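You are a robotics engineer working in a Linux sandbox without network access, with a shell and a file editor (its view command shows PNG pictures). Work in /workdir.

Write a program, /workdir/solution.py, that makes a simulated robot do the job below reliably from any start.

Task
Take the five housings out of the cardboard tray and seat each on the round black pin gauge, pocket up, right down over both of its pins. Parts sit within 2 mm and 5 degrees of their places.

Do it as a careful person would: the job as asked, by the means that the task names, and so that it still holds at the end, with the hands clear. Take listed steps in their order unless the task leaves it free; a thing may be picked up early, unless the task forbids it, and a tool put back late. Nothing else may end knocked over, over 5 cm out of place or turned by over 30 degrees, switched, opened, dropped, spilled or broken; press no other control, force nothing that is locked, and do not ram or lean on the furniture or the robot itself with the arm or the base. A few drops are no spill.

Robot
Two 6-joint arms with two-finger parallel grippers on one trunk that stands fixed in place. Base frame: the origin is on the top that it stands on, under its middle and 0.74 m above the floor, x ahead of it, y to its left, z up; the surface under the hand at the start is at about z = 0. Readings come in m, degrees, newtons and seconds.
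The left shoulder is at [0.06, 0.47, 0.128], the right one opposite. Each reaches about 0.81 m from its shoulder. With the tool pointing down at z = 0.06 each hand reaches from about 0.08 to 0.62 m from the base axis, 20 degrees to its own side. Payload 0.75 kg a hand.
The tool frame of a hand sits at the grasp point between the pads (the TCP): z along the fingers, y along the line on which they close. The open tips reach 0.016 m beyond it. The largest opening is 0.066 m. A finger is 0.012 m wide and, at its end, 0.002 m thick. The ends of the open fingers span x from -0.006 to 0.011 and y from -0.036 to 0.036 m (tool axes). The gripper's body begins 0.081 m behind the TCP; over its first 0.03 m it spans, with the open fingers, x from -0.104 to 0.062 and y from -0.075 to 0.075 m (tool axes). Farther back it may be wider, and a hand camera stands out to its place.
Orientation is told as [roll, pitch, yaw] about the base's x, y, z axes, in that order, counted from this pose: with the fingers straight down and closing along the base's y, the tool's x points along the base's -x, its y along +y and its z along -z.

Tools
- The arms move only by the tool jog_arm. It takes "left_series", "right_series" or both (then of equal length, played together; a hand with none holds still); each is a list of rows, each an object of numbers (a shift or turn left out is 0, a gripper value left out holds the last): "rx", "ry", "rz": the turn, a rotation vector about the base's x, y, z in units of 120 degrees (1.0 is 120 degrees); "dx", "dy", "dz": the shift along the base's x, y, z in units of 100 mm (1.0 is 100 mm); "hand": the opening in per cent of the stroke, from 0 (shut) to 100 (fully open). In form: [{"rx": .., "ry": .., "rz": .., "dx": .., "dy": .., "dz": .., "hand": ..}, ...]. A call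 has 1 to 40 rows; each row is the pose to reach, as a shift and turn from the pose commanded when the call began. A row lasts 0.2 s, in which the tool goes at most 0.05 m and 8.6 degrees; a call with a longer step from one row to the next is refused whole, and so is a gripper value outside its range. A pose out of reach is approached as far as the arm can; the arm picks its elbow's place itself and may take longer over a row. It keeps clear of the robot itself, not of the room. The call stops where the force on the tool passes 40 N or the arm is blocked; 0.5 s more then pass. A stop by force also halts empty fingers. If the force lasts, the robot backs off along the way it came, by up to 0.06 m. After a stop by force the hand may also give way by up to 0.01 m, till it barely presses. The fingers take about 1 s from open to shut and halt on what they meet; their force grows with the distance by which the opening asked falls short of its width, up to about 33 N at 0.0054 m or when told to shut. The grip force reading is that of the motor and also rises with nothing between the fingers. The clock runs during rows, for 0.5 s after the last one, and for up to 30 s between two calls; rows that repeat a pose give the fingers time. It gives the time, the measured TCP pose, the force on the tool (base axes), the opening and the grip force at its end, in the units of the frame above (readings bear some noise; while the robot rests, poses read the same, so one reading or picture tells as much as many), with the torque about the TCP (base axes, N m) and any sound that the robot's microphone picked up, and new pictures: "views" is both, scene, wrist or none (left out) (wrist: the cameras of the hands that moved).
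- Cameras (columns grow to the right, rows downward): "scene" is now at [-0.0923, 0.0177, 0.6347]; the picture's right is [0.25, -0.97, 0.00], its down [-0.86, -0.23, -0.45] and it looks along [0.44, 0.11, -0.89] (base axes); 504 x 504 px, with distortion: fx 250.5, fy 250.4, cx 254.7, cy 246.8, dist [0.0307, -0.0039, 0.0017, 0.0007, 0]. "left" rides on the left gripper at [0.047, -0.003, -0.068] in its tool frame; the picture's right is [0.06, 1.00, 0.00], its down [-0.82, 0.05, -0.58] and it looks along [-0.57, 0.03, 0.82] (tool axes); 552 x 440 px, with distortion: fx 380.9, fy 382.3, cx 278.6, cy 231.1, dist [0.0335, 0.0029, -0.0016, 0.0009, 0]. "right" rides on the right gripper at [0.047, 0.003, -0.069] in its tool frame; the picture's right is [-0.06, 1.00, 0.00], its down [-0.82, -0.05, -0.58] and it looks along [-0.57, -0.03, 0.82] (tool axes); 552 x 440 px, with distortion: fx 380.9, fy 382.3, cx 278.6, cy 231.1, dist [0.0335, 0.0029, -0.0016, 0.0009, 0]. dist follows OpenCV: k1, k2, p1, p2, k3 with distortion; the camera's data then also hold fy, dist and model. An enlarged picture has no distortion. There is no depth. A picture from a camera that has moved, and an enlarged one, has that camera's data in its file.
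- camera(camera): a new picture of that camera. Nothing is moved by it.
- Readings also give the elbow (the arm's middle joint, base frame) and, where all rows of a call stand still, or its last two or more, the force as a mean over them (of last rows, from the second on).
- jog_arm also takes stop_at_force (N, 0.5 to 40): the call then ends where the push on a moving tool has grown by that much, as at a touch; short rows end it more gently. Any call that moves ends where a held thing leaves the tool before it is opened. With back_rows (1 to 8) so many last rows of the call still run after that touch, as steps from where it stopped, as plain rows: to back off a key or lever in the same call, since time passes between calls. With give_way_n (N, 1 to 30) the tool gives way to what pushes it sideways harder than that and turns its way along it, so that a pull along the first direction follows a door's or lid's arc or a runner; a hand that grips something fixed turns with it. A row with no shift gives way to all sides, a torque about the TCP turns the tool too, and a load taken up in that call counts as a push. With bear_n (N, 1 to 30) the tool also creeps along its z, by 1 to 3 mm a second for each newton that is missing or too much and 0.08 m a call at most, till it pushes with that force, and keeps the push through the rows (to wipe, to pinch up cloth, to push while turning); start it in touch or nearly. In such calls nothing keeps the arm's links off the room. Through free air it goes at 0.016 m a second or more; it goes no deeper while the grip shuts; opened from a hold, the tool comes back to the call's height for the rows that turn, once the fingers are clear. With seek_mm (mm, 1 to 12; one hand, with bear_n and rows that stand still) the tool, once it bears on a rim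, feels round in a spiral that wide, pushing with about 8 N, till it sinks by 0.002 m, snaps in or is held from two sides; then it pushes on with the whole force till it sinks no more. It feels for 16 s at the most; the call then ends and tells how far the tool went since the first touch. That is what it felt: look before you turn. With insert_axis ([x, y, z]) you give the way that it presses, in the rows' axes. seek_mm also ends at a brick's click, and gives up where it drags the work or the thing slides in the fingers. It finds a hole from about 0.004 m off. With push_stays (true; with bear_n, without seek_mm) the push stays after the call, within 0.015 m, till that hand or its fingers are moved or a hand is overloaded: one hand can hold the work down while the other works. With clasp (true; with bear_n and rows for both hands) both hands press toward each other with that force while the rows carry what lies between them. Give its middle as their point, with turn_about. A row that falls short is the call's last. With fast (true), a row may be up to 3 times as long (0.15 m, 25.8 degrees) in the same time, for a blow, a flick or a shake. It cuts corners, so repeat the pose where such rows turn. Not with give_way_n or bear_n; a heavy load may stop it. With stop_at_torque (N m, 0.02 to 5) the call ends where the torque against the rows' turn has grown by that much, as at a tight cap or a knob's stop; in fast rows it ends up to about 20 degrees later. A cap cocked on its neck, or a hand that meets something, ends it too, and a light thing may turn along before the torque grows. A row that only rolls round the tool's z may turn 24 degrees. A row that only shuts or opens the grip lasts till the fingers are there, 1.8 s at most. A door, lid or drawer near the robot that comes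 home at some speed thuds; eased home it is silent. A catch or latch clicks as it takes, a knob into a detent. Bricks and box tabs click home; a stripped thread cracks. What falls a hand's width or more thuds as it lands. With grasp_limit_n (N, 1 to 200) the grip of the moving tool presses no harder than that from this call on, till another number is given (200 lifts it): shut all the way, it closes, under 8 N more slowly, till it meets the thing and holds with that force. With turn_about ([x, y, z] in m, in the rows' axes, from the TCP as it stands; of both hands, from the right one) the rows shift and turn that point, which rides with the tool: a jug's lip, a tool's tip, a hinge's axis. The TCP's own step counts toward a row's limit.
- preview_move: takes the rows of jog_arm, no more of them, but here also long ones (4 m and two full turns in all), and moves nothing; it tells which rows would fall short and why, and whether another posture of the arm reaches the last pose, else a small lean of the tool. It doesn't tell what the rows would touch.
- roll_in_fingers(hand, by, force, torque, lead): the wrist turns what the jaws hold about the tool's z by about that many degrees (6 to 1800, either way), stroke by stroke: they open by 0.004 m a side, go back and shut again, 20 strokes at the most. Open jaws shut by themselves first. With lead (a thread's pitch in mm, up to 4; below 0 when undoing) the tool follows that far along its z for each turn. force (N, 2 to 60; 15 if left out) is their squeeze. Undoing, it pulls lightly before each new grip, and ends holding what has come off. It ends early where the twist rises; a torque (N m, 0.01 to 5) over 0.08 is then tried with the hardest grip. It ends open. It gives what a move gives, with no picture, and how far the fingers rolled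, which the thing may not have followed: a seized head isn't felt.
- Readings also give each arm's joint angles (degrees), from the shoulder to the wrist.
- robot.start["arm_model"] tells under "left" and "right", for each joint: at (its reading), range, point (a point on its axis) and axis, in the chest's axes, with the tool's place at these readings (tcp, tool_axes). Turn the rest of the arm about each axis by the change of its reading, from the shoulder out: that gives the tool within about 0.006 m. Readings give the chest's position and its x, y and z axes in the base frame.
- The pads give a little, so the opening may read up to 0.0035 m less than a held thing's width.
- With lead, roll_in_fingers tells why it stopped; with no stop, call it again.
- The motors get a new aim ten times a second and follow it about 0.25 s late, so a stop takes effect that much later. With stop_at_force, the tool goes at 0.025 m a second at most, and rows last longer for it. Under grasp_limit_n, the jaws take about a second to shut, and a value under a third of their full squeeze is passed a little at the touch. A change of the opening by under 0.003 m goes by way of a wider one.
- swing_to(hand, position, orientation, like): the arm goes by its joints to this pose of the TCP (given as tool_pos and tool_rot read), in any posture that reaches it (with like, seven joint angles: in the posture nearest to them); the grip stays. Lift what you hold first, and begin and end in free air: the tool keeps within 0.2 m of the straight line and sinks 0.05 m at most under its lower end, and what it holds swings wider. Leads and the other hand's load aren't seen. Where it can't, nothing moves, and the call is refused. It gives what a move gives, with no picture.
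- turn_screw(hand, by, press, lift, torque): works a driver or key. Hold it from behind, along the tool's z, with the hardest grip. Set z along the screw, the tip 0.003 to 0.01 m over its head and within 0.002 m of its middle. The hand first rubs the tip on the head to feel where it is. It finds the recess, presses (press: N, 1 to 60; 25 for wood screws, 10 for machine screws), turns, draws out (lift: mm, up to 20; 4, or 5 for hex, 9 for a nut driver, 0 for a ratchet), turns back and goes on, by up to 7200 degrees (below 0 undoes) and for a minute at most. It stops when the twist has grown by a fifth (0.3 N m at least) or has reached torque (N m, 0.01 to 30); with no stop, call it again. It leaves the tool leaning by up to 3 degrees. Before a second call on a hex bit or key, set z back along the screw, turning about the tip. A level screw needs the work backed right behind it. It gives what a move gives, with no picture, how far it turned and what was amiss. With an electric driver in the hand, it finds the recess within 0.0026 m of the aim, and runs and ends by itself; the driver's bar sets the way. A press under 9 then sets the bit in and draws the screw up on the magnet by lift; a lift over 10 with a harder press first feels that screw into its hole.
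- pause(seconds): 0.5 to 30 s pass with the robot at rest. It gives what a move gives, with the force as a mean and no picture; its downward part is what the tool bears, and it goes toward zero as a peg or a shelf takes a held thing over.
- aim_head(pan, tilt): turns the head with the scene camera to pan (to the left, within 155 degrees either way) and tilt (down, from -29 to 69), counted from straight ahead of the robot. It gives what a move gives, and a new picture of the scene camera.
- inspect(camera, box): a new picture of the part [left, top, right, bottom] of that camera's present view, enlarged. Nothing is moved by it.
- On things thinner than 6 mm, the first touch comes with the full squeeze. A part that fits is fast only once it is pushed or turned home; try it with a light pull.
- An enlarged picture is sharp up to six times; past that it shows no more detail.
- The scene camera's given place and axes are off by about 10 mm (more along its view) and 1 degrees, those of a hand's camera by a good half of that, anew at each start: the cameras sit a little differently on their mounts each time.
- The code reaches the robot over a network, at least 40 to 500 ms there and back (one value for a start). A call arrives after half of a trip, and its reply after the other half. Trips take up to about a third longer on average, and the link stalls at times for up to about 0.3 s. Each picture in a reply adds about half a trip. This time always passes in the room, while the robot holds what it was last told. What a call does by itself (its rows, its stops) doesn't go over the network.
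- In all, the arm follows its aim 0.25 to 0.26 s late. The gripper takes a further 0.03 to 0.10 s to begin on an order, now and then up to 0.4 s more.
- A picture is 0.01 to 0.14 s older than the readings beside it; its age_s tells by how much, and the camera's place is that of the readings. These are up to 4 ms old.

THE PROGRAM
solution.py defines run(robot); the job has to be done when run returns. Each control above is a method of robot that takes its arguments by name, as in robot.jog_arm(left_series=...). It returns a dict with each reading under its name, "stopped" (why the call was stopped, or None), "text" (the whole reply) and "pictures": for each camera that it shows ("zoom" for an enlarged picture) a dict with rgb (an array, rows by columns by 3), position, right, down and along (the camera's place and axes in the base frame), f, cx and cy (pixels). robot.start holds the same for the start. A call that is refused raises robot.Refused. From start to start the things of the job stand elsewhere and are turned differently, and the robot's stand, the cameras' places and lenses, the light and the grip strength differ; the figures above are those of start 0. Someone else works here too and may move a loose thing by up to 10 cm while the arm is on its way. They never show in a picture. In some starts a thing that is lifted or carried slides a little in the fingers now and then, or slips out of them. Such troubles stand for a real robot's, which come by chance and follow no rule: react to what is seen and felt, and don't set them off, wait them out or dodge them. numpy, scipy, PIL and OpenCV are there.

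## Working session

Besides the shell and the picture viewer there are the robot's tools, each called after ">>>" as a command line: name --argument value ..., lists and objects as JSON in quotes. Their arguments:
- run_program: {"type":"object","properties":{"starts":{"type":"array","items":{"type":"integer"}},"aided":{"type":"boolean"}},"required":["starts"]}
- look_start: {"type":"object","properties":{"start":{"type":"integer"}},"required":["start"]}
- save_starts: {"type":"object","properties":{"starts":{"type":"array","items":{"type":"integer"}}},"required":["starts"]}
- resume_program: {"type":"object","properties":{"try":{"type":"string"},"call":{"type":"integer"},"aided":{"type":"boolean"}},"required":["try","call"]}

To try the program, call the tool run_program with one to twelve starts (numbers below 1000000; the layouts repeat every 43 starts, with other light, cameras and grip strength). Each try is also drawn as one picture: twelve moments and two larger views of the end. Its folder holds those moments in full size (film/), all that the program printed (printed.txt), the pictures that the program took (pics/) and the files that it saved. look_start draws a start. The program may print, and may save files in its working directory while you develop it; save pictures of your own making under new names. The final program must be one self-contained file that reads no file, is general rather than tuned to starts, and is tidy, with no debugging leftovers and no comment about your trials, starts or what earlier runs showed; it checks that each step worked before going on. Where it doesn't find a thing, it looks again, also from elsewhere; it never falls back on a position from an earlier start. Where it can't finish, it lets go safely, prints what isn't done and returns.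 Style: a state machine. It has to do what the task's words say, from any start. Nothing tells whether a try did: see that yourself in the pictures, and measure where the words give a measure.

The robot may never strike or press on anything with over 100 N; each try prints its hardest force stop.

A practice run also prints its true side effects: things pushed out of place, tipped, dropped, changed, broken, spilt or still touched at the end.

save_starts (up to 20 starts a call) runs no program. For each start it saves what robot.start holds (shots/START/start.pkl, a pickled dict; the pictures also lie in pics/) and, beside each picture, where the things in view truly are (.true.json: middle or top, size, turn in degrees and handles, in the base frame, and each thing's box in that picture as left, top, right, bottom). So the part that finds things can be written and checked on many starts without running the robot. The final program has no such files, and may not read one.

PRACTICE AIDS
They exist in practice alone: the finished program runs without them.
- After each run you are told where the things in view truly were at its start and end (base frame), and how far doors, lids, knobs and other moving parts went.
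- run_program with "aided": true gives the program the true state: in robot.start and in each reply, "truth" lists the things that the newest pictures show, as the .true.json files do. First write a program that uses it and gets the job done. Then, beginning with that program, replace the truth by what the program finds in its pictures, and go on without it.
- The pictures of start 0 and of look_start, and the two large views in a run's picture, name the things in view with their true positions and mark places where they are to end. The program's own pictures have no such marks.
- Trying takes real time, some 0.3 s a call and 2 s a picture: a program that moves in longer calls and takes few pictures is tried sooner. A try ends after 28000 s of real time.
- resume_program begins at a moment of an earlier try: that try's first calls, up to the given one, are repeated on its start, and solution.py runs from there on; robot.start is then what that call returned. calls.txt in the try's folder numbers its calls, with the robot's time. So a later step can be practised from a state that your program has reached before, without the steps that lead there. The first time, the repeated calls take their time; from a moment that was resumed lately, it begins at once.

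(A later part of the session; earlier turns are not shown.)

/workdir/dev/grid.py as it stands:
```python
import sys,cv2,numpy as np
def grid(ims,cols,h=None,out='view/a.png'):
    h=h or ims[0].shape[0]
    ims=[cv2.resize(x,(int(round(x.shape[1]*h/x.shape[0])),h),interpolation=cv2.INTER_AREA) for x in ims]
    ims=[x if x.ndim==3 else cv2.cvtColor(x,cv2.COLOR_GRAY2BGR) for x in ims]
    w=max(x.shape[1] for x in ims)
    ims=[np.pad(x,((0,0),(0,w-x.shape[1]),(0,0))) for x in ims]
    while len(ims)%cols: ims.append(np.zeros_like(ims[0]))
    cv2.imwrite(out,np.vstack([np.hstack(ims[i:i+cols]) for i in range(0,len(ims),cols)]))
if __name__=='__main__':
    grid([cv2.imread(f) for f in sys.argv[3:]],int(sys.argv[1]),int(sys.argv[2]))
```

View /workdir/view/a.png

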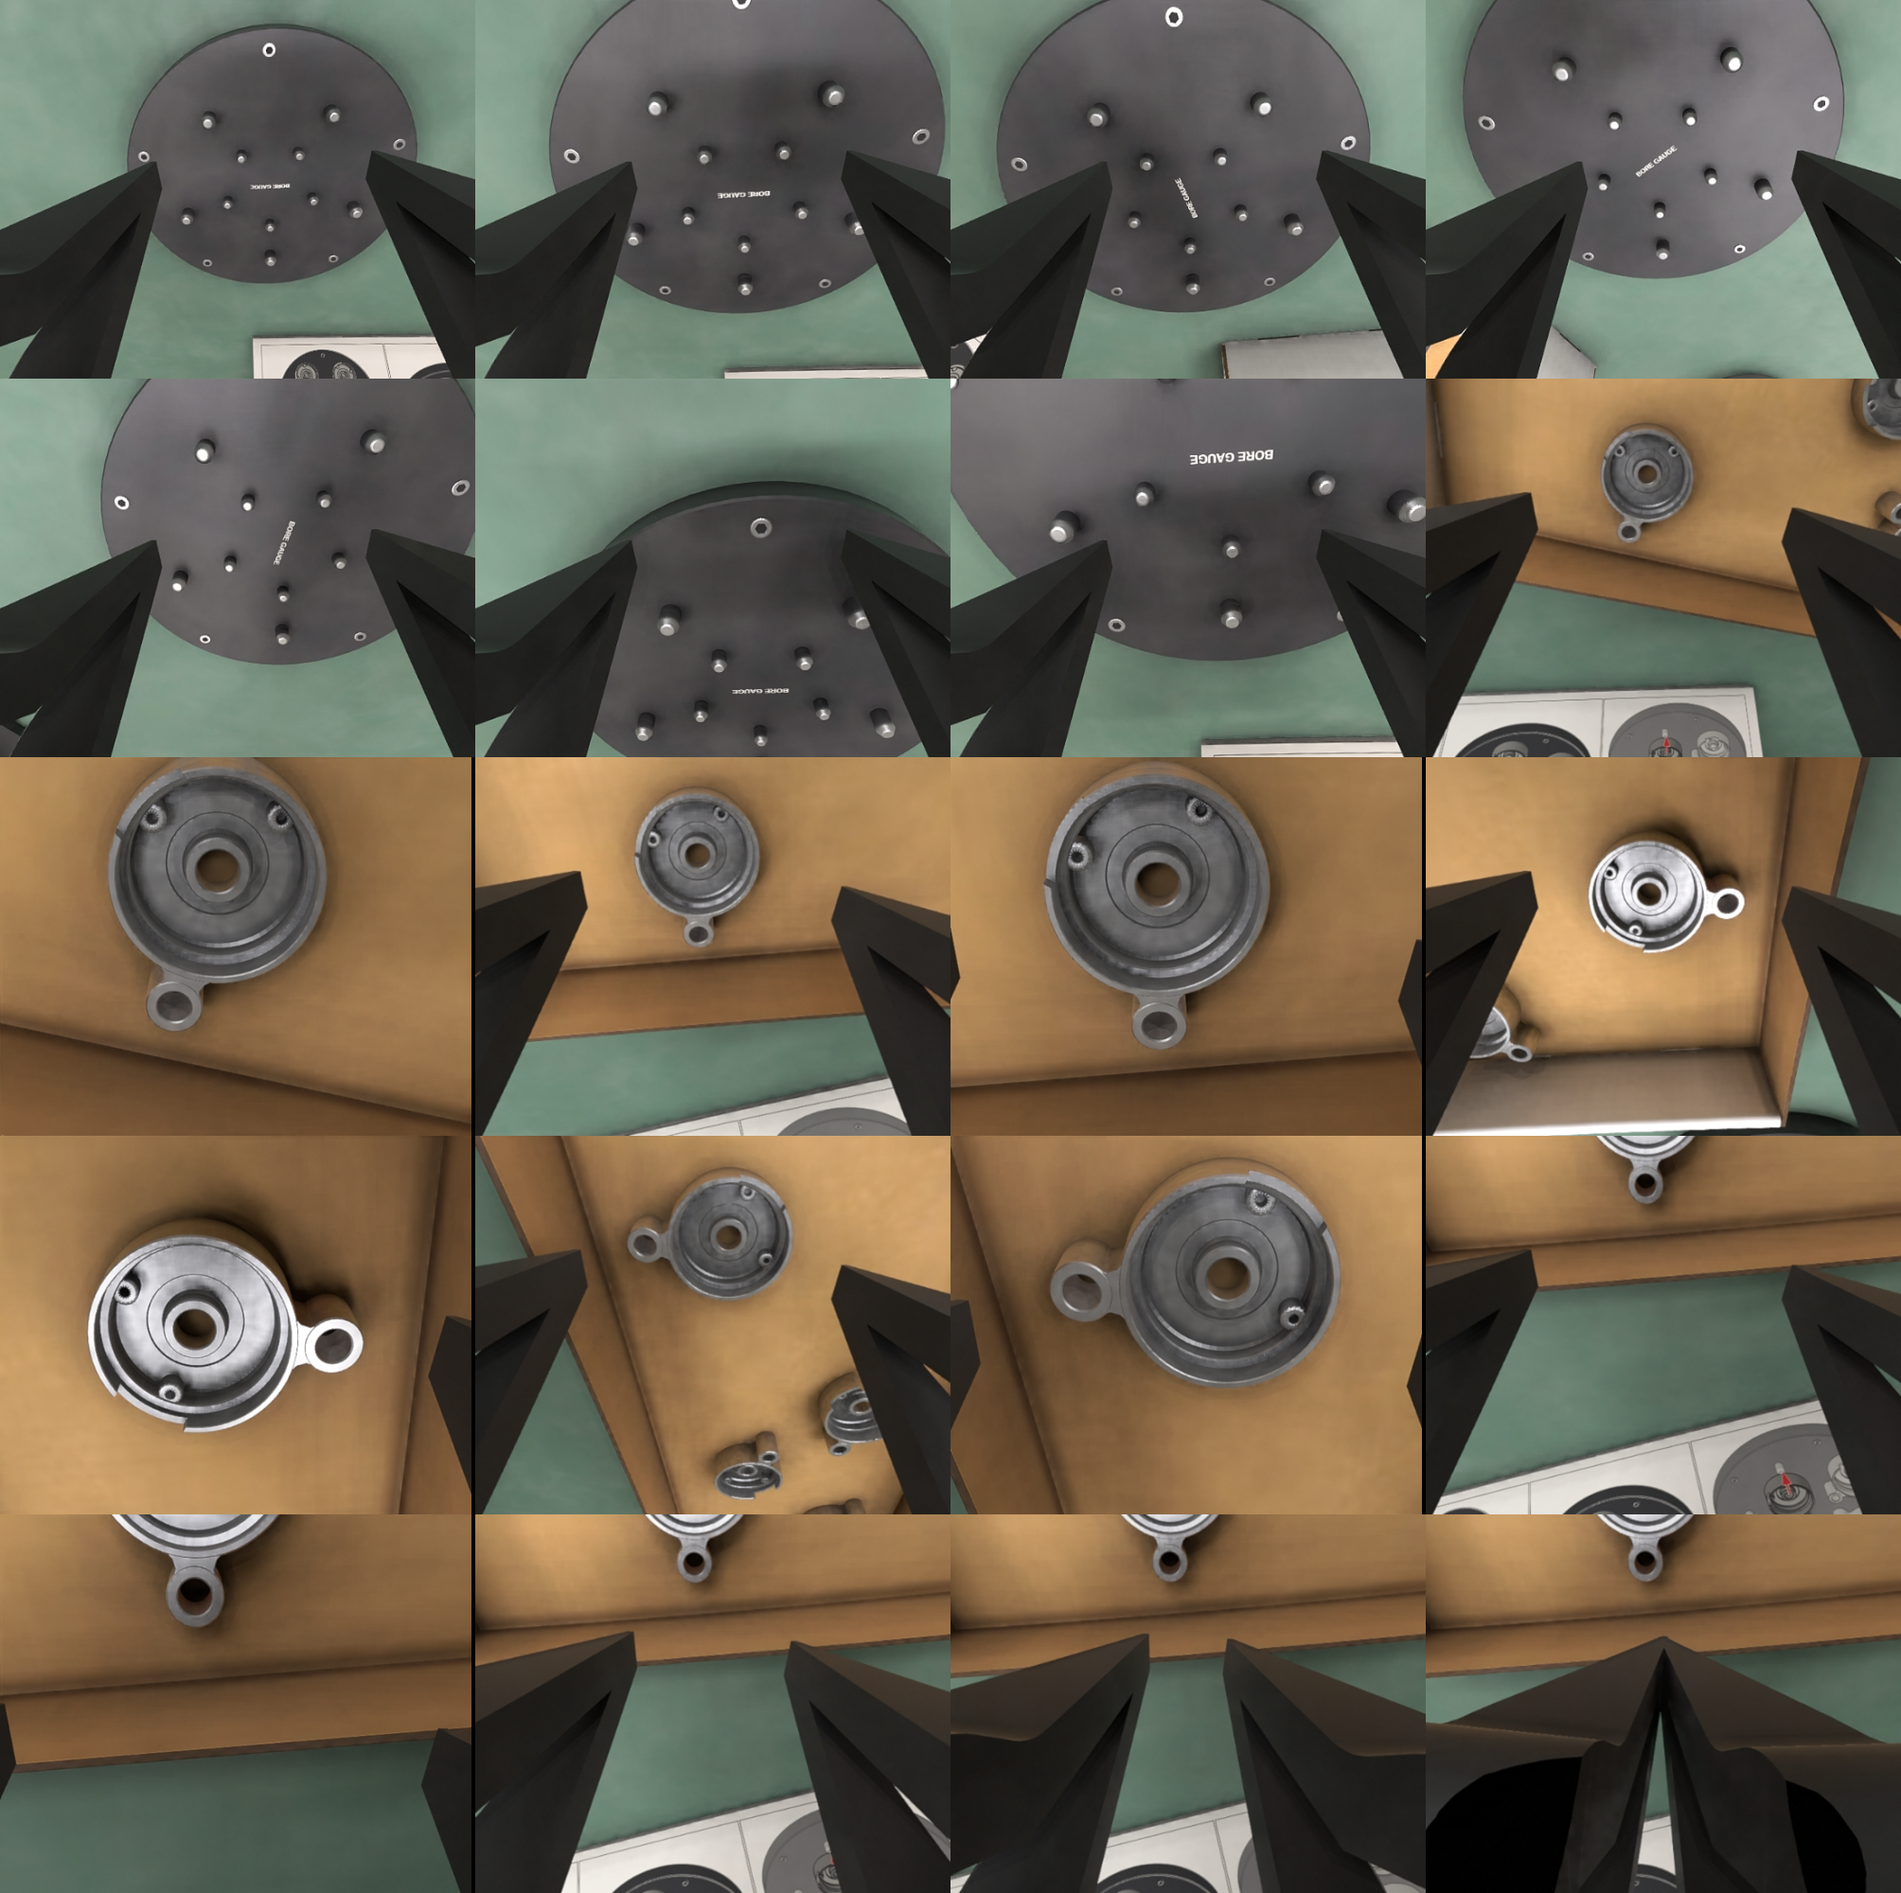

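```bash
cd /workdir; cat > dev/common.py <<'E'
import numpy as np, cv2, pickle
from scipy.spatial.transform import Rotation as Ro
from scipy.optimize import least_squares
class Cam:
    def __init__(s,p):
        s.rgb=p['rgb']; s.pos=np.array(p['position'],float)
        R=np.array([p['right'],p['down'],p['along']],float).T
        u,_,vt=np.linalg.svd(R); s.R=u@vt
        s.K=np.array([[p['f'],0,p['cx']],[0,p.get('fy',p['f']),p['cy']],[0,0,1.]])
        s.dist=np.array(p.get('dist',np.zeros(5)),float)
        s.gray=cv2.cvtColor(s.rgb,cv2.COLOR_RGB2GRAY).astype(np.float32)
    def proj(s,P):
        P=np.asarray(P,float); x=P[...,0]/P[...,2]; y=P[...,1]/P[...,2]
        k1,k2,p1,p2,k3=s.dist; r=x*x+y*y; g=1+r*(k1+r*(k2+r*k3))
        xd=x*g+2*p1*x*y+p2*(r+2*x*x); yd=y*g+p1*(r+2*y*y)+2*p2*x*y
        return np.stack([s.K[0,0]*xd+s.K[0,2],s.K[1,1]*yd+s.K[1,2]],-1)
    def w2c(s,P): return (np.asarray(P)-s.pos)@s.R
    def ray(s,uv):
        n=cv2.undistortPoints(np.asarray(uv,float).reshape(-1,1,2),s.K,s.dist).reshape(-1,2)
        return np.c_[n,np.ones(len(n))]
    def onz(s,uv,z):
        d=s.ray(uv)@s.R.T
        return s.pos+d*((z-s.pos[2])/d[:,2])[:,None]
E
cat > dev/g1.py <<'E'
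import sys; sys.path.insert(0,'dev')
from common import *
from grid import grid
L=pickle.load(open('runs/006_start0/log.pkl','rb'))
cams=[Cam(r['pictures']['right']) for t,r in L if t=='g']
def blobs(c):
    g=cv2.GaussianBlur(c.gray,(0,0),0.7); bg=cv2.medianBlur(c.gray.astype(np.uint8),41).astype(np.float32)
    m=((g>bg*1.45)&(bg<125)&(bg>45)).astype(np.uint8)
    n,lab,st,ce=cv2.connectedComponentsWithStats(m)
    out=[]
    for i in range(1,n):
        if 20<st[i,4]<600 and max(st[i,2:4])<32:
            mm=lab==i; th=(np.percentile(g[mm],80)+bg[mm].mean())/2*1.08
            ys,xs=np.nonzero(mm&(g>th))
            if len(xs)<8: continue
            hull=cv2.convexHull(np.c_[xs,ys].astype(np.float32)); M=cv2.moments(hull)
            if M['m00']>0: out.append([M['m10']/M['m00'],M['m01']/M['m00']])
    return np.array(out)
B=[blobs(c) for c in cams]
def model(p):
    R1,h1,R2,h2,R3=p
    a=np.radians(72*np.arange(5))
    f=lambda R,h,a:np.c_[R*np.cos(a),R*np.sin(a),np.full(5,h)]
    return np.vstack([f(R1,h1,a),f(R2,h2,a),f(R3,0,a+np.radians(36))])
P=cams[0].onz(B[0],0.025); print(P.round(4))
p0=np.array([0.07,0.015,0.038,0.013,0.1])
obs=[];poses=[]
for c,b in zip(cams,B):
    P=c.onz(b,0.025)[:,:2]; M=model(p0)[:,:2]; best=(-1,)
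    for yaw in np.radians(np.arange(-20,20,1)):
        Mr=M@np.array([[np.cos(yaw),np.sin(yaw)],[-np.sin(yaw),np.cos(yaw)]])
        for dx in np.arange(0.29,0.36,0.002):
            for dy in np.arange(-0.18,-0.10,0.002):
                d=np.linalg.norm(Mr[:,None]+[dx,dy]-P[None],axis=2).min(1)
                s=np.exp(-(d/0.006)**2).sum()
                if s>best[0]: best=(s,yaw,dx,dy)
    s,yaw,dx,dy=best
    Rw=Ro.from_euler('z',yaw).as_matrix(); Mw=model(p0)@Rw.T+[dx,dy,0.012]
    d=np.linalg.norm(Mw[:,None,:2]-P[None],axis=2); j=d.argmin(1); ok=d.min(1)<0.011
    obs.append((np.nonzero(ok)[0],b[j[ok]]))
    poses.append(np.r_[Ro.from_matrix(c.R.T@Rw).as_rotvec(),c.w2c([dx,dy,0.012])])
    print(best,ok.sum())
def res(x):
    M=model(np.r_[x[:4],0.1]); out=[]
    for k,(c,(i,uv)) in enumerate(zip(cams,obs)):
        q=x[4+6*k:10+6*k]; out.append((c.proj(Ro.from_rotvec(q[:3]).apply(M[i])+q[3:])-uv).ravel())
    return np.concatenate(out)
s=least_squares(res,np.r_[p0[:4],np.concatenate(poses)],loss='soft_l1',f_scale=0.5,x_scale='jac')
print(s.x[:4]*1000,np.median(abs(s.fun)),np.sort(abs(s.fun))[-10:])
ims=[]
for k,c in enumerate(cams):
    q=s.x[4+6*k:10+6*k]; Rw=c.R@Ro.from_rotvec(q[:3]).as_matrix()
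    print((c.pos+c.R@q[3:]).round(4),Ro.from_matrix(Rw).as_euler('xyz',degrees=True).round(2),np.linalg.norm(q[3:]))
pickle.dump((s.x,obs),open('dev/g1.pkl','wb'))
E
python3 dev/g1.py
```

```text
[[ 0.2481 -0.1305  0.025 ]
 [ 0.2886 -0.0905  0.025 ]
 [ 0.2884 -0.1699  0.025 ]
 [ 0.3098 -0.0468  0.025 ]
 [ 0.3097 -0.2158  0.025 ]
 [ 0.315  -0.1109  0.025 ]
 [ 0.3149 -0.15    0.025 ]
 [ 0.3239 -0.0278  0.025 ]
 [ 0.3222 -0.2359  0.025 ]
 [ 0.338  -0.1222  0.025 ]
 [ 0.3377 -0.1367  0.025 ]
 [ 0.3526 -0.0987  0.025 ]
 [ 0.3529 -0.1626  0.025 ]
 [ 0.3647 -0.0658  0.025 ]
 [ 0.3654 -0.1955  0.025 ]
 [ 0.3764 -0.1308  0.025 ]
 [ 0.3919 -0.0396  0.025 ]
 [ 0.3883 -0.2264  0.025 ]
 [ 0.4112 -0.0788  0.025 ]
 [ 0.4132 -0.1306  0.025 ]
 [ 0.412  -0.1844  0.025 ]
 [ 0.5315 -0.1448  0.025 ]
 [ 0.5314 -0.4039  0.025 ]
 [ 0.586  -0.0544  0.025 ]
 [ 0.5895 -0.0917  0.025 ]
 [ 0.5908  0.0513  0.025 ]]
(np.float64(8.17211968525963), np.float64(0.0), np.float64(0.34400000000000003), np.float64(-0.12999999999999995)) 12
(np.float64(6.9734867607223885), np.float64(0.0), np.float64(0.342), np.float64(-0.12999999999999995)) 11
(np.float64(5.6133820621603485), np.float64(0.0), np.float64(0.33), np.float64(-0.12599999999999995)) 11
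(np.float64(4.3815544969055304), np.float64(-0.017453292519943295), np.float64(0.322), np.float64(-0.13599999999999995)) 9
(np.float64(6.411180214652489), np.float64(0.0), np.float64(0.342), np.float64(-0.14199999999999996)) 9
(np.float64(6.763764041531874), np.float64(0.017453292519943295), np.float64(0.34), np.float64(-0.12799999999999995)) 10
(np.float64(5.129525532000769), np.float64(-0.017453292519943295), np.float64(0.338), np.float64(-0.12999999999999995)) 8
[71.452056    1.09744762 35.73012548 -1.60477208] 0.18912094410707425 [ 5.58736686  5.88978482  7.84135074  8.21372924  8.80739166 12.08923467
 12.10282768 15.92795162 16.26996218 17.53894996]
[ 0.3509 -0.1298  0.0133] [-0.13 -1.46 -0.2 ] 0.253199953582398
[ 0.3479 -0.1285  0.015 ] [-0.56 -1.21 -0.02] 0.18896876882967542
[ 0.3317 -0.1202  0.0137] [-1.23 -0.17 -0.03] 0.19745327646659874
[ 0.3184 -0.1328  0.0132] [-0.57 -1.15 -0.42] 0.19686241725008954
[ 0.3443 -0.1466  0.0155] [-0.81 -1.27 -0.32] 0.19687051564127583
[ 0.3483 -0.1275  0.0182] [-0.37 -1.43  0.37] 0.18978732569957735
[ 0.3422 -0.1273  0.0159] [-2.13 -1.08 -0.55] 0.12266603760782693
```

```bash
cd /workdir; cat >> dev/g1.py <<'E'
x=s.x.copy(); x[1]=0.014; x[3]=0.013
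for it,thr in enumerate([14,10,6,3,2]):
    M=model(np.r_[x[:4],0.1]); obs=[]
    for k,c in enumerate(cams):
        q=x[4+6*k:10+6*k]; uv=c.proj(Ro.from_rotvec(q[:3]).apply(M)+q[3:])
        d=np.linalg.norm(uv[:,None]-B[k][None],axis=2); j=d.argmin(1); ok=d.min(1)<thr*(2 if it==0 else 1)
        obs.append((np.nonzero(ok)[0],B[k][j[ok]]))
    s=least_squares(res,x,loss='soft_l1',f_scale=0.5,x_scale='jac'); x=s.x
    print(s.x[:4]*1000,np.median(abs(s.fun)),np.sort(abs(s.fun))[-4:],[len(o[0]) for o in obs])
ims=[]
M=model(np.r_[x[:4],0.1])
for k,c in enumerate(cams):
    q=s.x[4+6*k:10+6*k]; Rw=c.R@Ro.from_rotvec(q[:3]).as_matrix()
    print((c.pos+c.R@q[3:]).round(4),Ro.from_matrix(Rw).as_euler('xyz',degrees=True).round(2),np.linalg.norm(q[3:]))
    im=c.rgb[...,::-1].copy()
    for u in c.proj(Ro.from_rotvec(q[:3]).apply(M)+q[3:]): cv2.circle(im,tuple((u*16).astype(int)),32,(0,0,255),-1,cv2.LINE_AA,4)
    for u in B[k]: cv2.circle(im,tuple((u*16).astype(int)),160,(0,255,0),1,cv2.LINE_AA,4)
    ims.append(im)
grid(ims[:6],3)
pickle.dump((s.x,obs),open('dev/g1.pkl','wb'))
E
python3 dev/g1.py | tail -12
```

```text
[72.44086964 10.7873033  36.201356    8.08621888] 0.14997172739936104 [ 7.72862255 13.01476033 13.71077188 14.43319029] [15, 15, 14, 11, 13, 4, 7]
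[72.46804134 10.90911438 36.25073305  8.06007771] 0.14575485498974672 [ 6.56699261  8.05372003  8.08473812 13.25243118] [15, 15, 14, 11, 13, 6, 5]
[72.39574833 10.92479625 36.19026629  8.2071519 ] 0.11350921720266882 [0.65141423 0.67166939 0.72449244 1.43036337] [15, 14, 14, 11, 13, 3, 7]
[72.39574833 10.92479624 36.19026629  8.2071519 ] 0.11350921743167675 [0.65141424 0.67166938 0.72449244 1.43036336] [15, 14, 14, 11, 13, 3, 7]
[72.39574833 10.92479624 36.19026629  8.2071519 ] 0.11350921743167675 [0.65141424 0.67166938 0.72449244 1.43036336] [15, 14, 14, 11, 13, 3, 7]
[ 0.3529 -0.1298  0.001 ] [-0.76 -1.29 -0.36] 0.2646543881675495
[ 0.3492 -0.1284  0.0038] [-0.76 -1.19 -0.16] 0.19883630384179488
[ 0.3324 -0.1192  0.0019] [-1.08 -1.24 -0.11] 0.20799189377902713
[ 0.3176 -0.1321  0.0011] [-0.84 -1.09 -0.33] 0.20785618383744528
[ 0.3452 -0.148   0.0033] [-0.8  -1.23 -0.29] 0.20821262962401435
[ 0.3519 -0.1282  0.0102] [-0.42 -4.6  -0.54] 0.1972718775958131
[ 0.3429 -0.1276  0.0043] [-1.61 -0.77 -0.12] 0.13401426886984508
```

View /workdir/view/a.png

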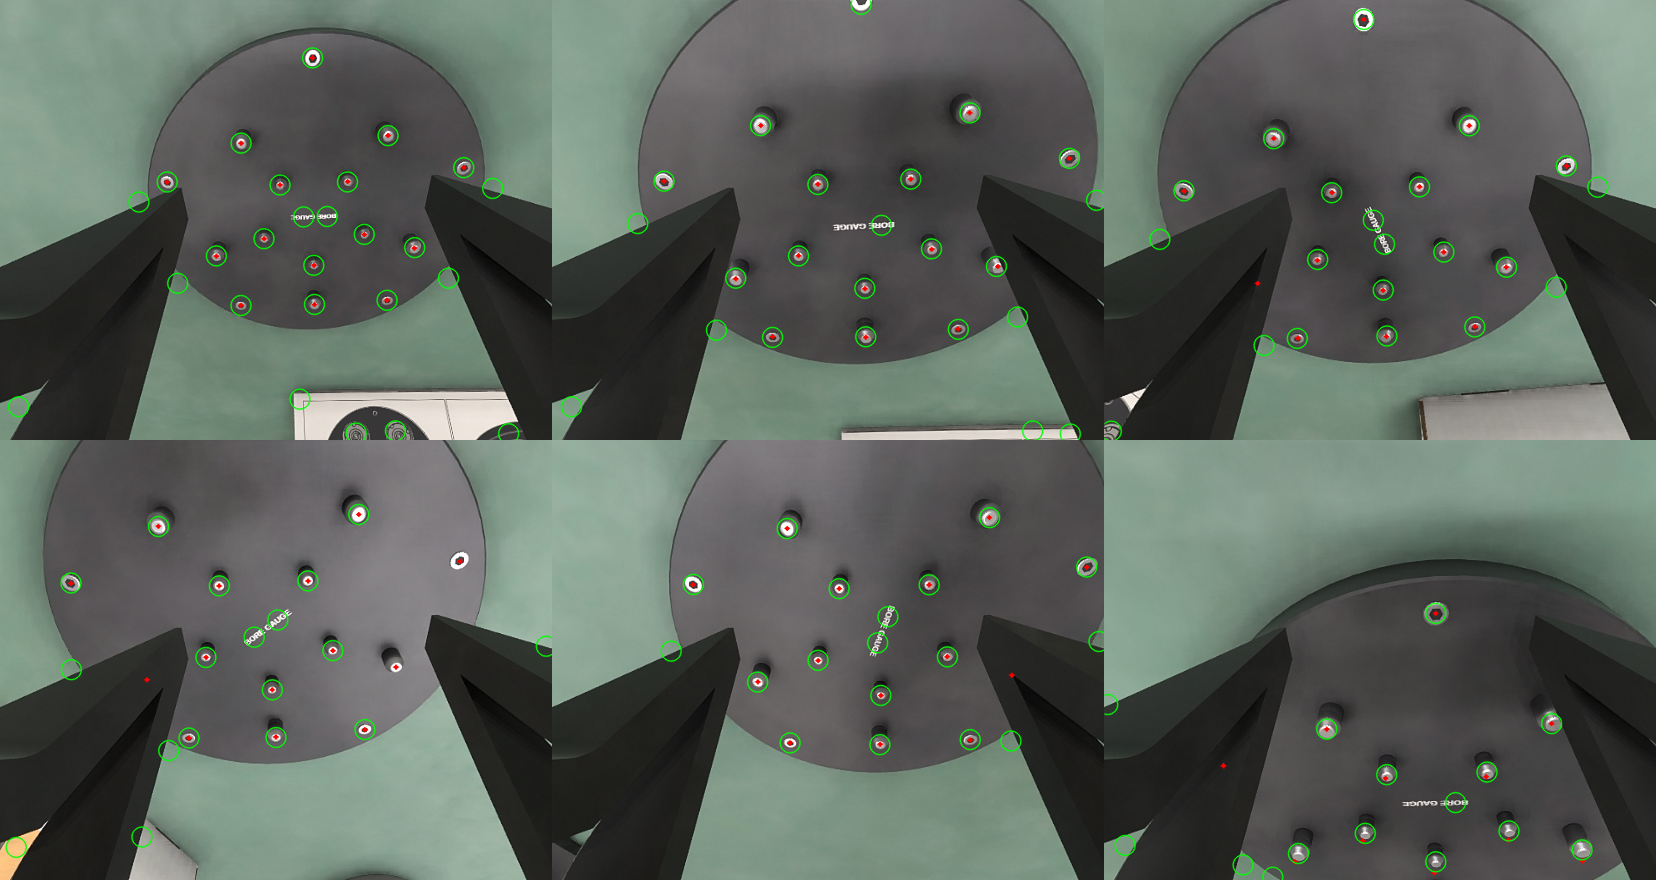

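```bash
cd /workdir; cat > solution.py <<'E'
import numpy as np, cv2, pickle
LOG=[]
def run(robot):
    def rec(tag,r):
        LOG.append((tag,r)); return r
    def zoom(hand,p,pt,size,tag):
        v=pt-p['position']; z=v@p['along']; u=p['cx']+p['f']*(v@p['right'])/z; w=p['cy']+p['f']*(v@p['down'])/z
        s=p['f']*size/z
        rec(tag,robot.inspect(camera=hand,box=[int(max(0,u-s*1.2)),int(max(0,w-s)),int(min(552,u+s*1.2)),int(min(440,w+s))]))
    rec('start',robot.start)
    h=np.array([0.295,0.308,0.012])
    for yaw,off,z in [(0,0.09,0.08),(-90,0.10,0.075),(90,0.10,0.075),(45,0.02,0.07),(-135,0.03,0.07),(-45,0.06,0.07)]:
        y=np.radians(yaw); u=np.array([np.cos(y),np.sin(y),0])
        pos=np.array([h[0],h[1],z+0.01])-u*off
        r=robot.swing_to(hand='left',position=[float(x) for x in pos+[0,0,0.03]],orientation=[0,0,yaw])
        r=rec('h',robot.jog_arm(left_series=[{'dz':-0.15},{'dz':-0.3},{'dz':-0.3},{'dz':-0.3}],views='wrist'))
        zoom('left',r['pictures']['left'],h+[0.012*u[0],0.012*u[1],0],0.045,'hz')
        robot.jog_arm(left_series=[{'dz':0.3},{'dz':0.6}])
    g=np.array([0.335,-0.133,0.02])
    r=robot.swing_to(hand='right',position=[0.24,-0.13,0.05],orientation=[0,0,0])
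    r=rec('g',robot.camera(camera='right'))
    for b in [[170,290,290,390],[300,280,420,380],[250,340,380,440],[230,100,380,220]]:
        rec('gz',robot.inspect(camera='right',box=b))
    r=robot.swing_to(hand='right',position=[0.30,-0.133,0.10],orientation=[0,0,0])
    rec('s0',robot.jog_arm(right_series=[{},{}],views='wrist'))
    for key,st,n in [('dx',0.02,8),('dy',0.02,8),('dz',-0.02,10),('rz',0.5/120,6),('ry',0.5/120,7),('rx',0.5/120,7)]:
        for sg in (1,-1):
            for i in range(n):
                r=rec((key,st*sg),robot.jog_arm(right_series=[{key:st*sg},{key:st*sg}],views='wrist'))
    pickle.dump(LOG,open('log.pkl','wb'))
E
```

```text
(no output)
```

>>> run_program --starts '[0]' --aided true

```text
start 0: the program ran to its end; ended at 180 s after 124 calls; force stops 0; side effects: none; picture: runs/007_start0/film.png
truly, at the start (base frame, m): deburred housing middle [0.327, 0.46, 0.012], turned -140.0 degrees; deburred housing middle [0.373, 0.341, 0.012], turned -130.0 degrees; deburred housing middle [0.295, 0.308, 0.012], turned 55.0 degrees; deburred housing middle [0.342, 0.166, 0.012], turned -20.0 degrees; deburred housing middle [0.217, 0.128, 0.012], turned -60.0 degrees; tagged cardboard tray middle [0.325, 0.284, 0.026], turned -15.0 degrees
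truly, at the end (base frame, m): deburred housing middle [0.327, 0.46, 0.012], turned -140.0 degrees; deburred housing middle [0.373, 0.341, 0.012], turned -130.0 degrees; deburred housing middle [0.295, 0.308, 0.012], turned 55.0 degrees; deburred housing middle [0.342, 0.166, 0.012], turned -20.0 degrees; deburred housing middle [0.217, 0.128, 0.012], turned -60.0 degrees; tagged cardboard tray middle [0.325, 0.284, 0.026], turned -15.0 degrees; gauging leaflet middle [0.636, 0.054, 0.133], turned -91.0 degrees
```

```bash
cd /workdir; python3 dev/grid.py 4 443 $(ls runs/007_start0/pics/*zoom.png)
```

```text
(no output)
```

View /workdir/view/a.png

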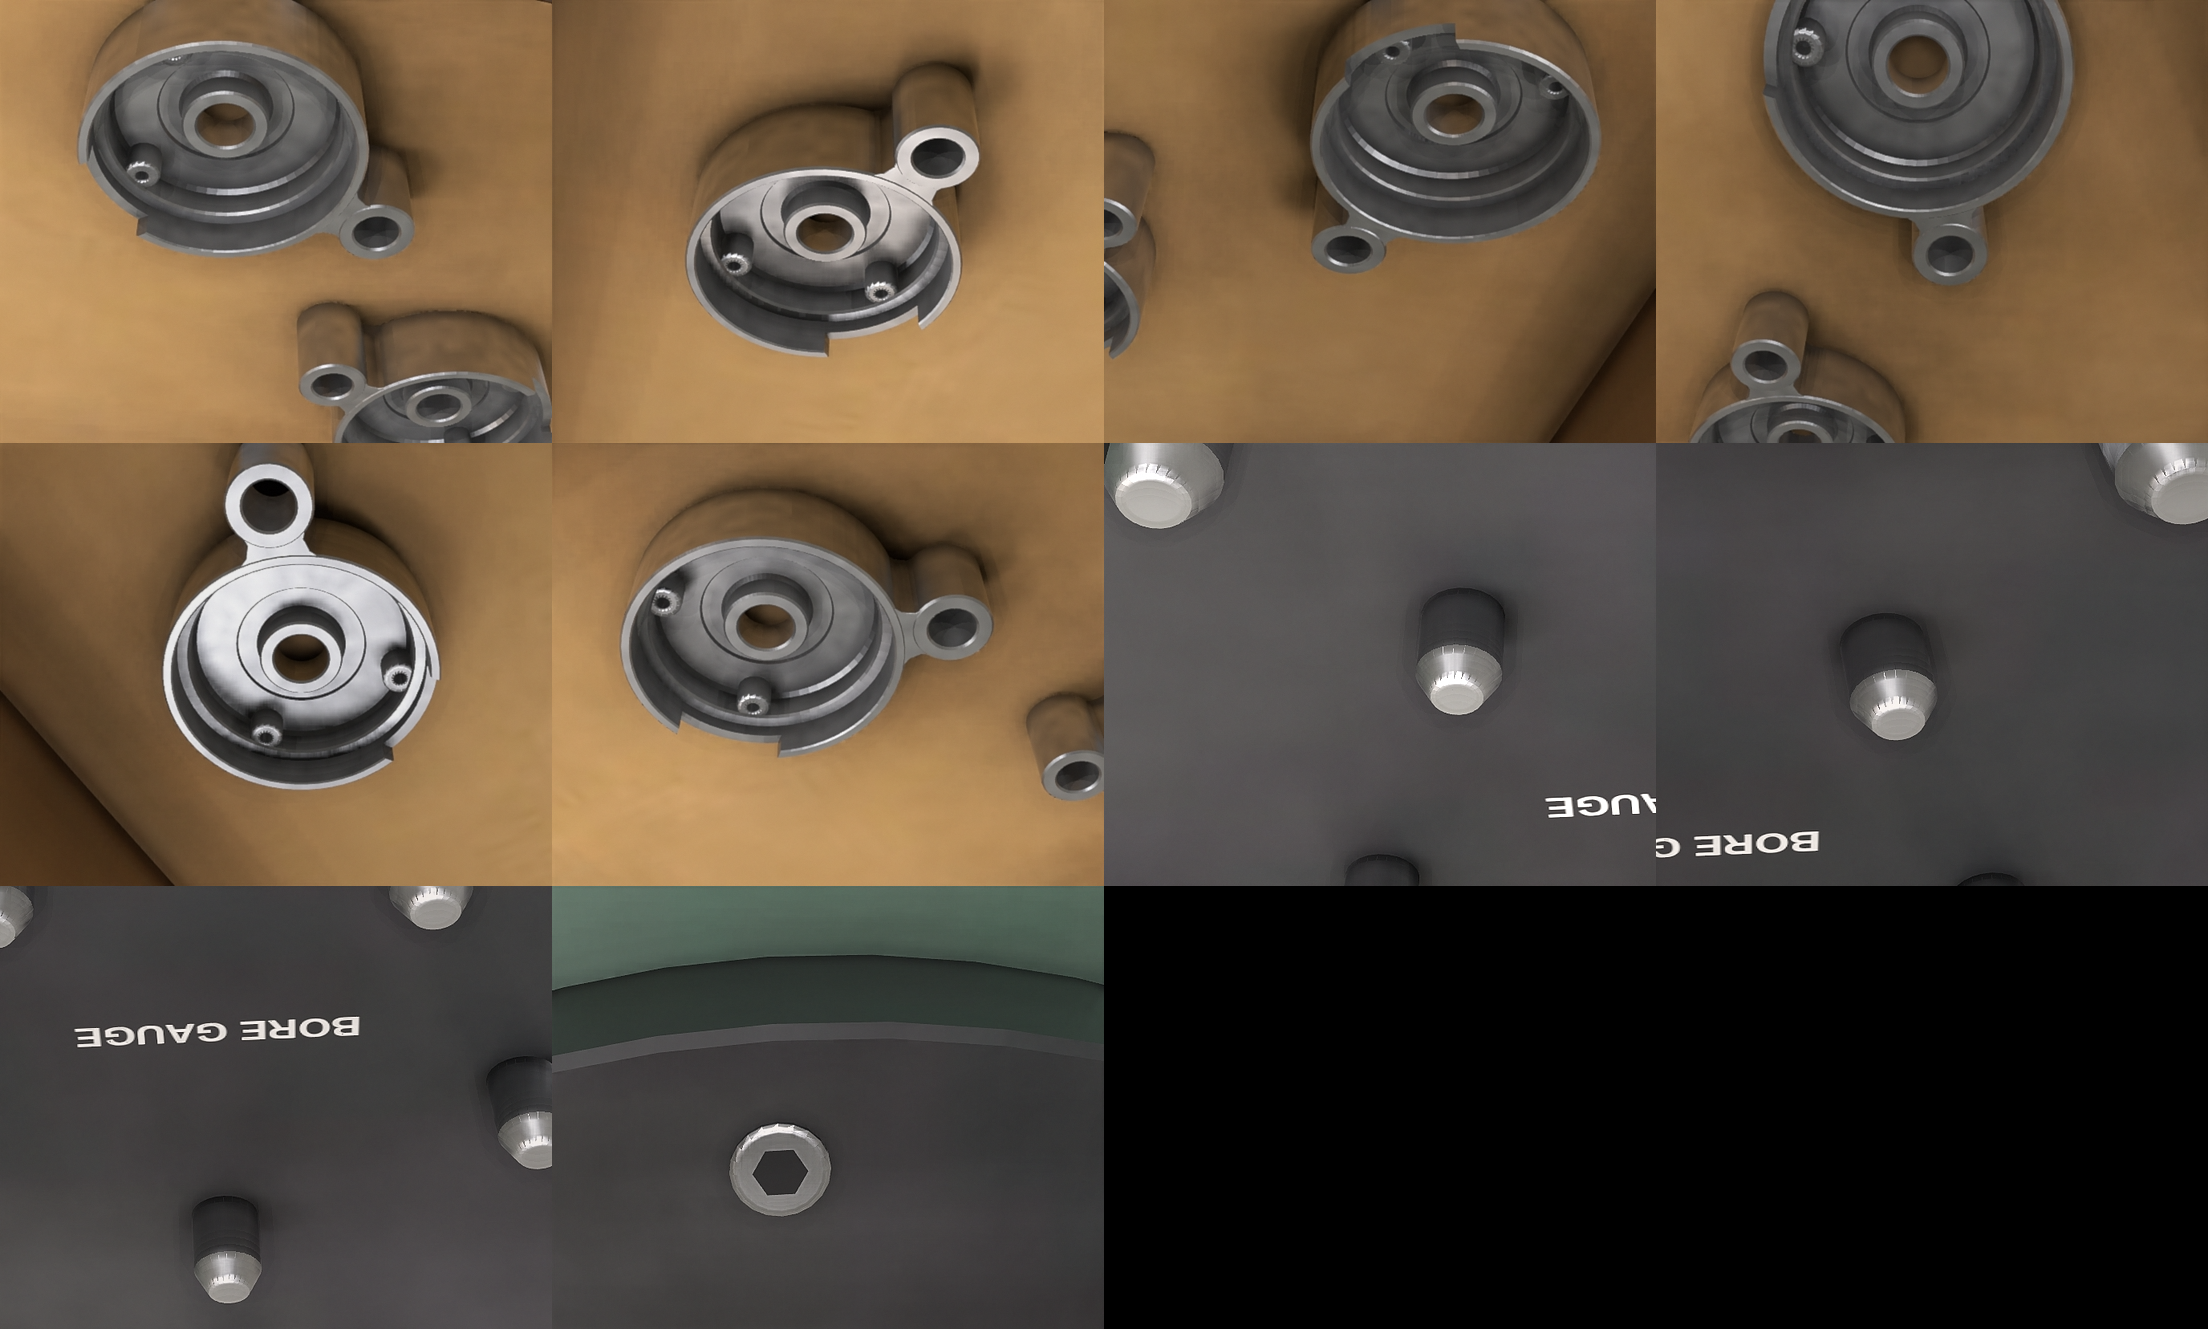

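```bash
cd /workdir; cat > dev/h1.py <<'E'
import sys; sys.path.insert(0,'dev')
from common import *
from grid import grid
from scipy.ndimage import map_coordinates
L6=pickle.load(open('runs/006_start0/log.pkl','rb'));L7=pickle.load(open('runs/007_start0/log.pkl','rb'))
items=[(Cam(r['pictures']['zoom']),np.array([0.342,0.166]),-20) for t,r in L6 if t=='hz'][:4]+[(Cam(r['pictures']['zoom']),np.array([0.295,0.308]),55) for t,r in L7 if t=='hz']
# name, cx, r, z
C0=np.array([[0,25.3,17],[0,23.3,17],[0,21.3,10],[0,11.5,2.5],[0,7.5,7.5],[0,5,7.5],[34,6.5,17],[34,4,17]],float)/1000
def pts(C,n=(120,120,90,60,40,40,40,30)):
    P=[];T=[];I=[]
    for i,((cx,r,z),k) in enumerate(zip(C,n)):
        a=np.arange(k)*360/k
        if i in(0,1): a=a[(a<198)|(a>276)]
        if i==0: a=a[(a>16)&(a<344)]
        if i==6: a=a[(a<130)|(a>230)]
        a=np.radians(a)
        P.append(np.c_[cx+r*np.cos(a),r*np.sin(a),np.full(len(a),z)]);T.append(np.c_[-np.sin(a),np.cos(a),0*a]);I.append(np.full(len(a),i))
    return np.vstack(P),np.vstack(T),np.concatenate(I)
def vis(P,I,eye):
    ok=np.ones(len(P),bool); d=eye-P
    for r,z in [(0.0225,0.017)]:
        q=P+d*((z-P[:,2])/d[:,2])[:,None]; ok&=(P[:,2]>z-0.002)|(np.hypot(q[:,0],q[:,1])<r)
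    for z in (0.004,0.0075):
        q=P+d*((z-P[:,2])/d[:,2])[:,None]; ok&=~((I==3)&(np.hypot(q[:,0],q[:,1])<0.0085))
    return ok
def field(c,s):
    f=np.log(cv2.GaussianBlur(c.rgb.astype(np.float32),(0,0),s)+15)
    gx=cv2.Sobel(f,cv2.CV_32F,1,0)/8;gy=cv2.Sobel(f,cv2.CV_32F,0,1)/8
    return gx,gy
def samp(a,uv):
    return cv2.remap(a,uv[...,0].astype(np.float32),uv[...,1].astype(np.float32),cv2.INTER_LINEAR,borderMode=cv2.BORDER_CONSTANT)
def pj(c,q,P,T):
    R=Ro.from_rotvec(q[:3]).as_matrix(); X=P@R.T+q[3:]; uv=c.proj(X); t=c.proj(X+T@R.T*1e-4)-uv; t/=np.linalg.norm(t,axis=1)[:,None]
    return uv,np.c_[t[:,1],-t[:,0]],-q[3:]@R
def match(c,G,q,P,T,I,L):
    uv,n,eye=pj(c,q,P,T); s=np.arange(-L,L+.01,0.5); S=uv[:,None]+n[:,None]*s[None,:,None]
    g=np.linalg.norm(samp(G[0],S)*n[:,None,0:1]+samp(G[1],S)*n[:,None,1:2],axis=2)
    pk=(g[:,1:-1]>g[:,:-2])&(g[:,1:-1]>=g[:,2:]); sc=pk*np.sqrt(g[:,1:-1])*np.exp(-(s[1:-1]/L)**2)
    j=sc.argmax(1)+1; r=np.arange(len(j)); a,b,cc=g[r,j-1],g[r,j],g[r,j+1]
    o=s[j]+0.25*(a-cc)/np.minimum(a-2*b+cc,-1e-9)
    ok=(sc.max(1)>0)&(b>0.02)&vis(P,I,eye)&(uv>3).all(1)&(uv<np.array(c.rgb.shape[1::-1])-4).all(1)
    return uv+n*o[:,None],n,ok
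if __name__=='__main__':
    P,T,I=pts(C0); poses=[]
    for c,xy,yaw in items:
        gx,gy=field(c,2.5); z=((gx+1j*gy)**2).sum(2); z=z/(abs(z)+0.02**2); Z=np.dstack([z.real,z.imag]).astype(np.float32)
        Rw=Ro.from_euler('z',yaw,degrees=True).as_matrix(); o=np.r_[xy,0.003]-Rw[:,0]*0.0075; best=(-9,)
        top=np.isin(I,[0,1,6,7])
        for dz in np.arange(-0.012,0.0121,0.003):
            for dx in np.arange(-0.025,0.025,0.001):
                for dy in np.arange(-0.025,0.025,0.001):
                    if abs(dx)+abs(dy)>0.04: continue
                    q=np.r_[Ro.from_matrix(c.R.T@Rw).as_rotvec(),c.w2c(o+[dx,dy,dz])]
                    if dy==-0.025 or True:
                        uv,n,eye=pj(c,q,P[top][::3],T[top][::3]); v=samp(Z,uv[None])[0]; sc=(v[:,0]*(n[:,0]**2-n[:,1]**2)+v[:,1]*2*n[:,0]*n[:,1]).mean()
                        if sc>best[0]: best=(sc,q,(dx,dy,dz))
        print(best[0],np.round(best[2],3)); poses.append(best[1])
    pickle.dump(poses,open('dev/h1.pkl','wb'))
E
python3 dev/h1.py
cat > dev/h2.py <<'E'
import sys; sys.path.insert(0,'dev')
from h1 import *
poses=pickle.load(open('dev/h1.pkl','rb'))
Gs=[field(c,1.0) for c,_,_ in items]
def unpack(v):
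    C=C0.copy(); C[1,1]=v[0]; C[2,1:]=v[1:3]; C[3,1:]=v[3:5]; C[4,1:]=v[5:7]; C[5,1:]=v[7],v[6]; C[6,:2]=v[8:10]; C[7,:2]=v[8],v[10]; C[6:,2]=v[11]; return C
v=np.r_[C0[1,1],C0[2,1:],C0[3,1:],C0[4,1:],C0[5,1],C0[6,:2],C0[7,1],0.017]; v0=v.copy()
x=np.r_[v,np.concatenate(poses)]
for it,(L,use) in enumerate([(8,[0,1,6,7])]*3+[(12,[0,1,3,4,5,6,7])]*3+[(8,range(8))]*3+[(4,range(8))]*3+[(2.5,range(8))]*2):
    P,T,I=pts(unpack(x[:12]))
    M=[match(c,G,x[12+6*k:18+6*k],P,T,I,L) for k,((c,_,_),G) in enumerate(zip(items,Gs))]
    def res(x):
        P,T,I=pts(unpack(x[:12])); out=[(x[:12]-v0)*300]
        for k,((c,_,_),(m,n,ok)) in enumerate(zip(items,M)):
            q=x[12+6*k:18+6*k]; ok=ok&np.isin(I,use); out.append(((c.proj(Ro.from_rotvec(q[:3]).apply(P[ok])+q[3:])-m[ok])*n[ok]).sum(1))
        return np.concatenate(out)
    s=least_squares(res,x,loss='cauchy',f_scale=L/6,x_scale='jac',max_nfev=10); x=s.x
    if it%3==2 or it==13: print((x[:12]*1000).round(2),np.median(abs(s.fun)).round(3))
ims=[]
P,T,I=pts(unpack(x[:12]))
for k,(c,_,_) in enumerate(items):
    q=x[12+6*k:18+6*k]; uv,n,eye=pj(c,q,P,T); im=c.rgb[...,::-1].copy(); ok=vis(P,I,eye)
    Rw=c.R@Ro.from_rotvec(q[:3]).as_matrix(); print((c.pos+c.R@q[3:]).round(4),Ro.from_matrix(Rw).as_euler('xyz',degrees=True).round(2))
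    for u in uv[ok]: cv2.circle(im,tuple((u*16).astype(int)),14,(0,0,255),-1,cv2.LINE_AA,4)
    a=np.radians(np.arange(0,360,5))
    for u in c.proj(Ro.from_rotvec(q[:3]).apply(np.c_[0.0255*np.cos(a),0.0255*np.sin(a),0*a])+q[3:]): cv2.circle(im,tuple((u*16).astype(int)),14,(0,255,0),-1,cv2.LINE_AA,4)
    ims.append(im)
grid([ims[i] for i in (1,2,4,5,8,9)],3)
pickle.dump(x,open('dev/h2.pkl','wb'))
E
python3 dev/h2.py
```

```text
0.8047730569892506 [-0.012 -0.008  0.003]
0.7977433609551833 [-0.013 -0.002  0.009]
0.8443571054572215 [-0.002  0.003  0.009]
0.737639388288879 [-0.006 -0.012  0.003]
0.7538020506246953 [-0.012 -0.004  0.003]
0.7413188572397923 [0.003 0.002 0.009]
0.8488085364279664 [-0.008 -0.012 -0.   ]
0.5966034955429469 [-0.007 -0.01  -0.   ]
0.7837807499960234 [ 0.002 -0.001  0.006]
0.7430424911489429 [-0.006  0.     0.006]
[23.57 21.3  10.   11.5   2.5   7.5   7.5   5.   33.94  7.12  4.34 17.15] 0.553
[23.65 21.3  10.   12.6   3.25  7.81  8.47  5.27 33.93  7.14  4.34 17.03] 0.732
[23.55 21.22  9.51 12.61  2.93  7.78  8.27  5.25 33.86  7.12  4.33 17.12] 0.609
[23.49 21.21  9.32 12.58  2.78  7.77  8.21  5.2  33.82  7.11  4.31 17.14] 0.468
[23.45 21.2   9.31 12.57  2.78  7.78  8.22  5.17 33.79  7.1   4.31 17.21] 0.429
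[0.3216 0.1603 0.0084] [ -2.22   0.3  -17.87]
[0.3231 0.1641 0.0086] [ -2.33   0.48 -17.7 ]
[0.3317 0.1699 0.0099] [ -0.95   1.62 -17.51]
[0.3286 0.1559 0.0078] [ -1.99  -0.09 -22.59]
[0.2777 0.2972 0.0079] [-0.54  2.31 57.75]
[0.2938 0.3019 0.0113] [-0.4   1.71 57.86]
[0.2828 0.2875 0.0053] [-0.36  1.73 57.68]
[0.2828 0.2895 0.0081] [-1.06  1.75 57.7 ]
[0.2937 0.3003 0.0102] [-1.96  1.15 57.42]
[0.2842 0.3009 0.0099] [-0.83  2.21 58.  ]
```

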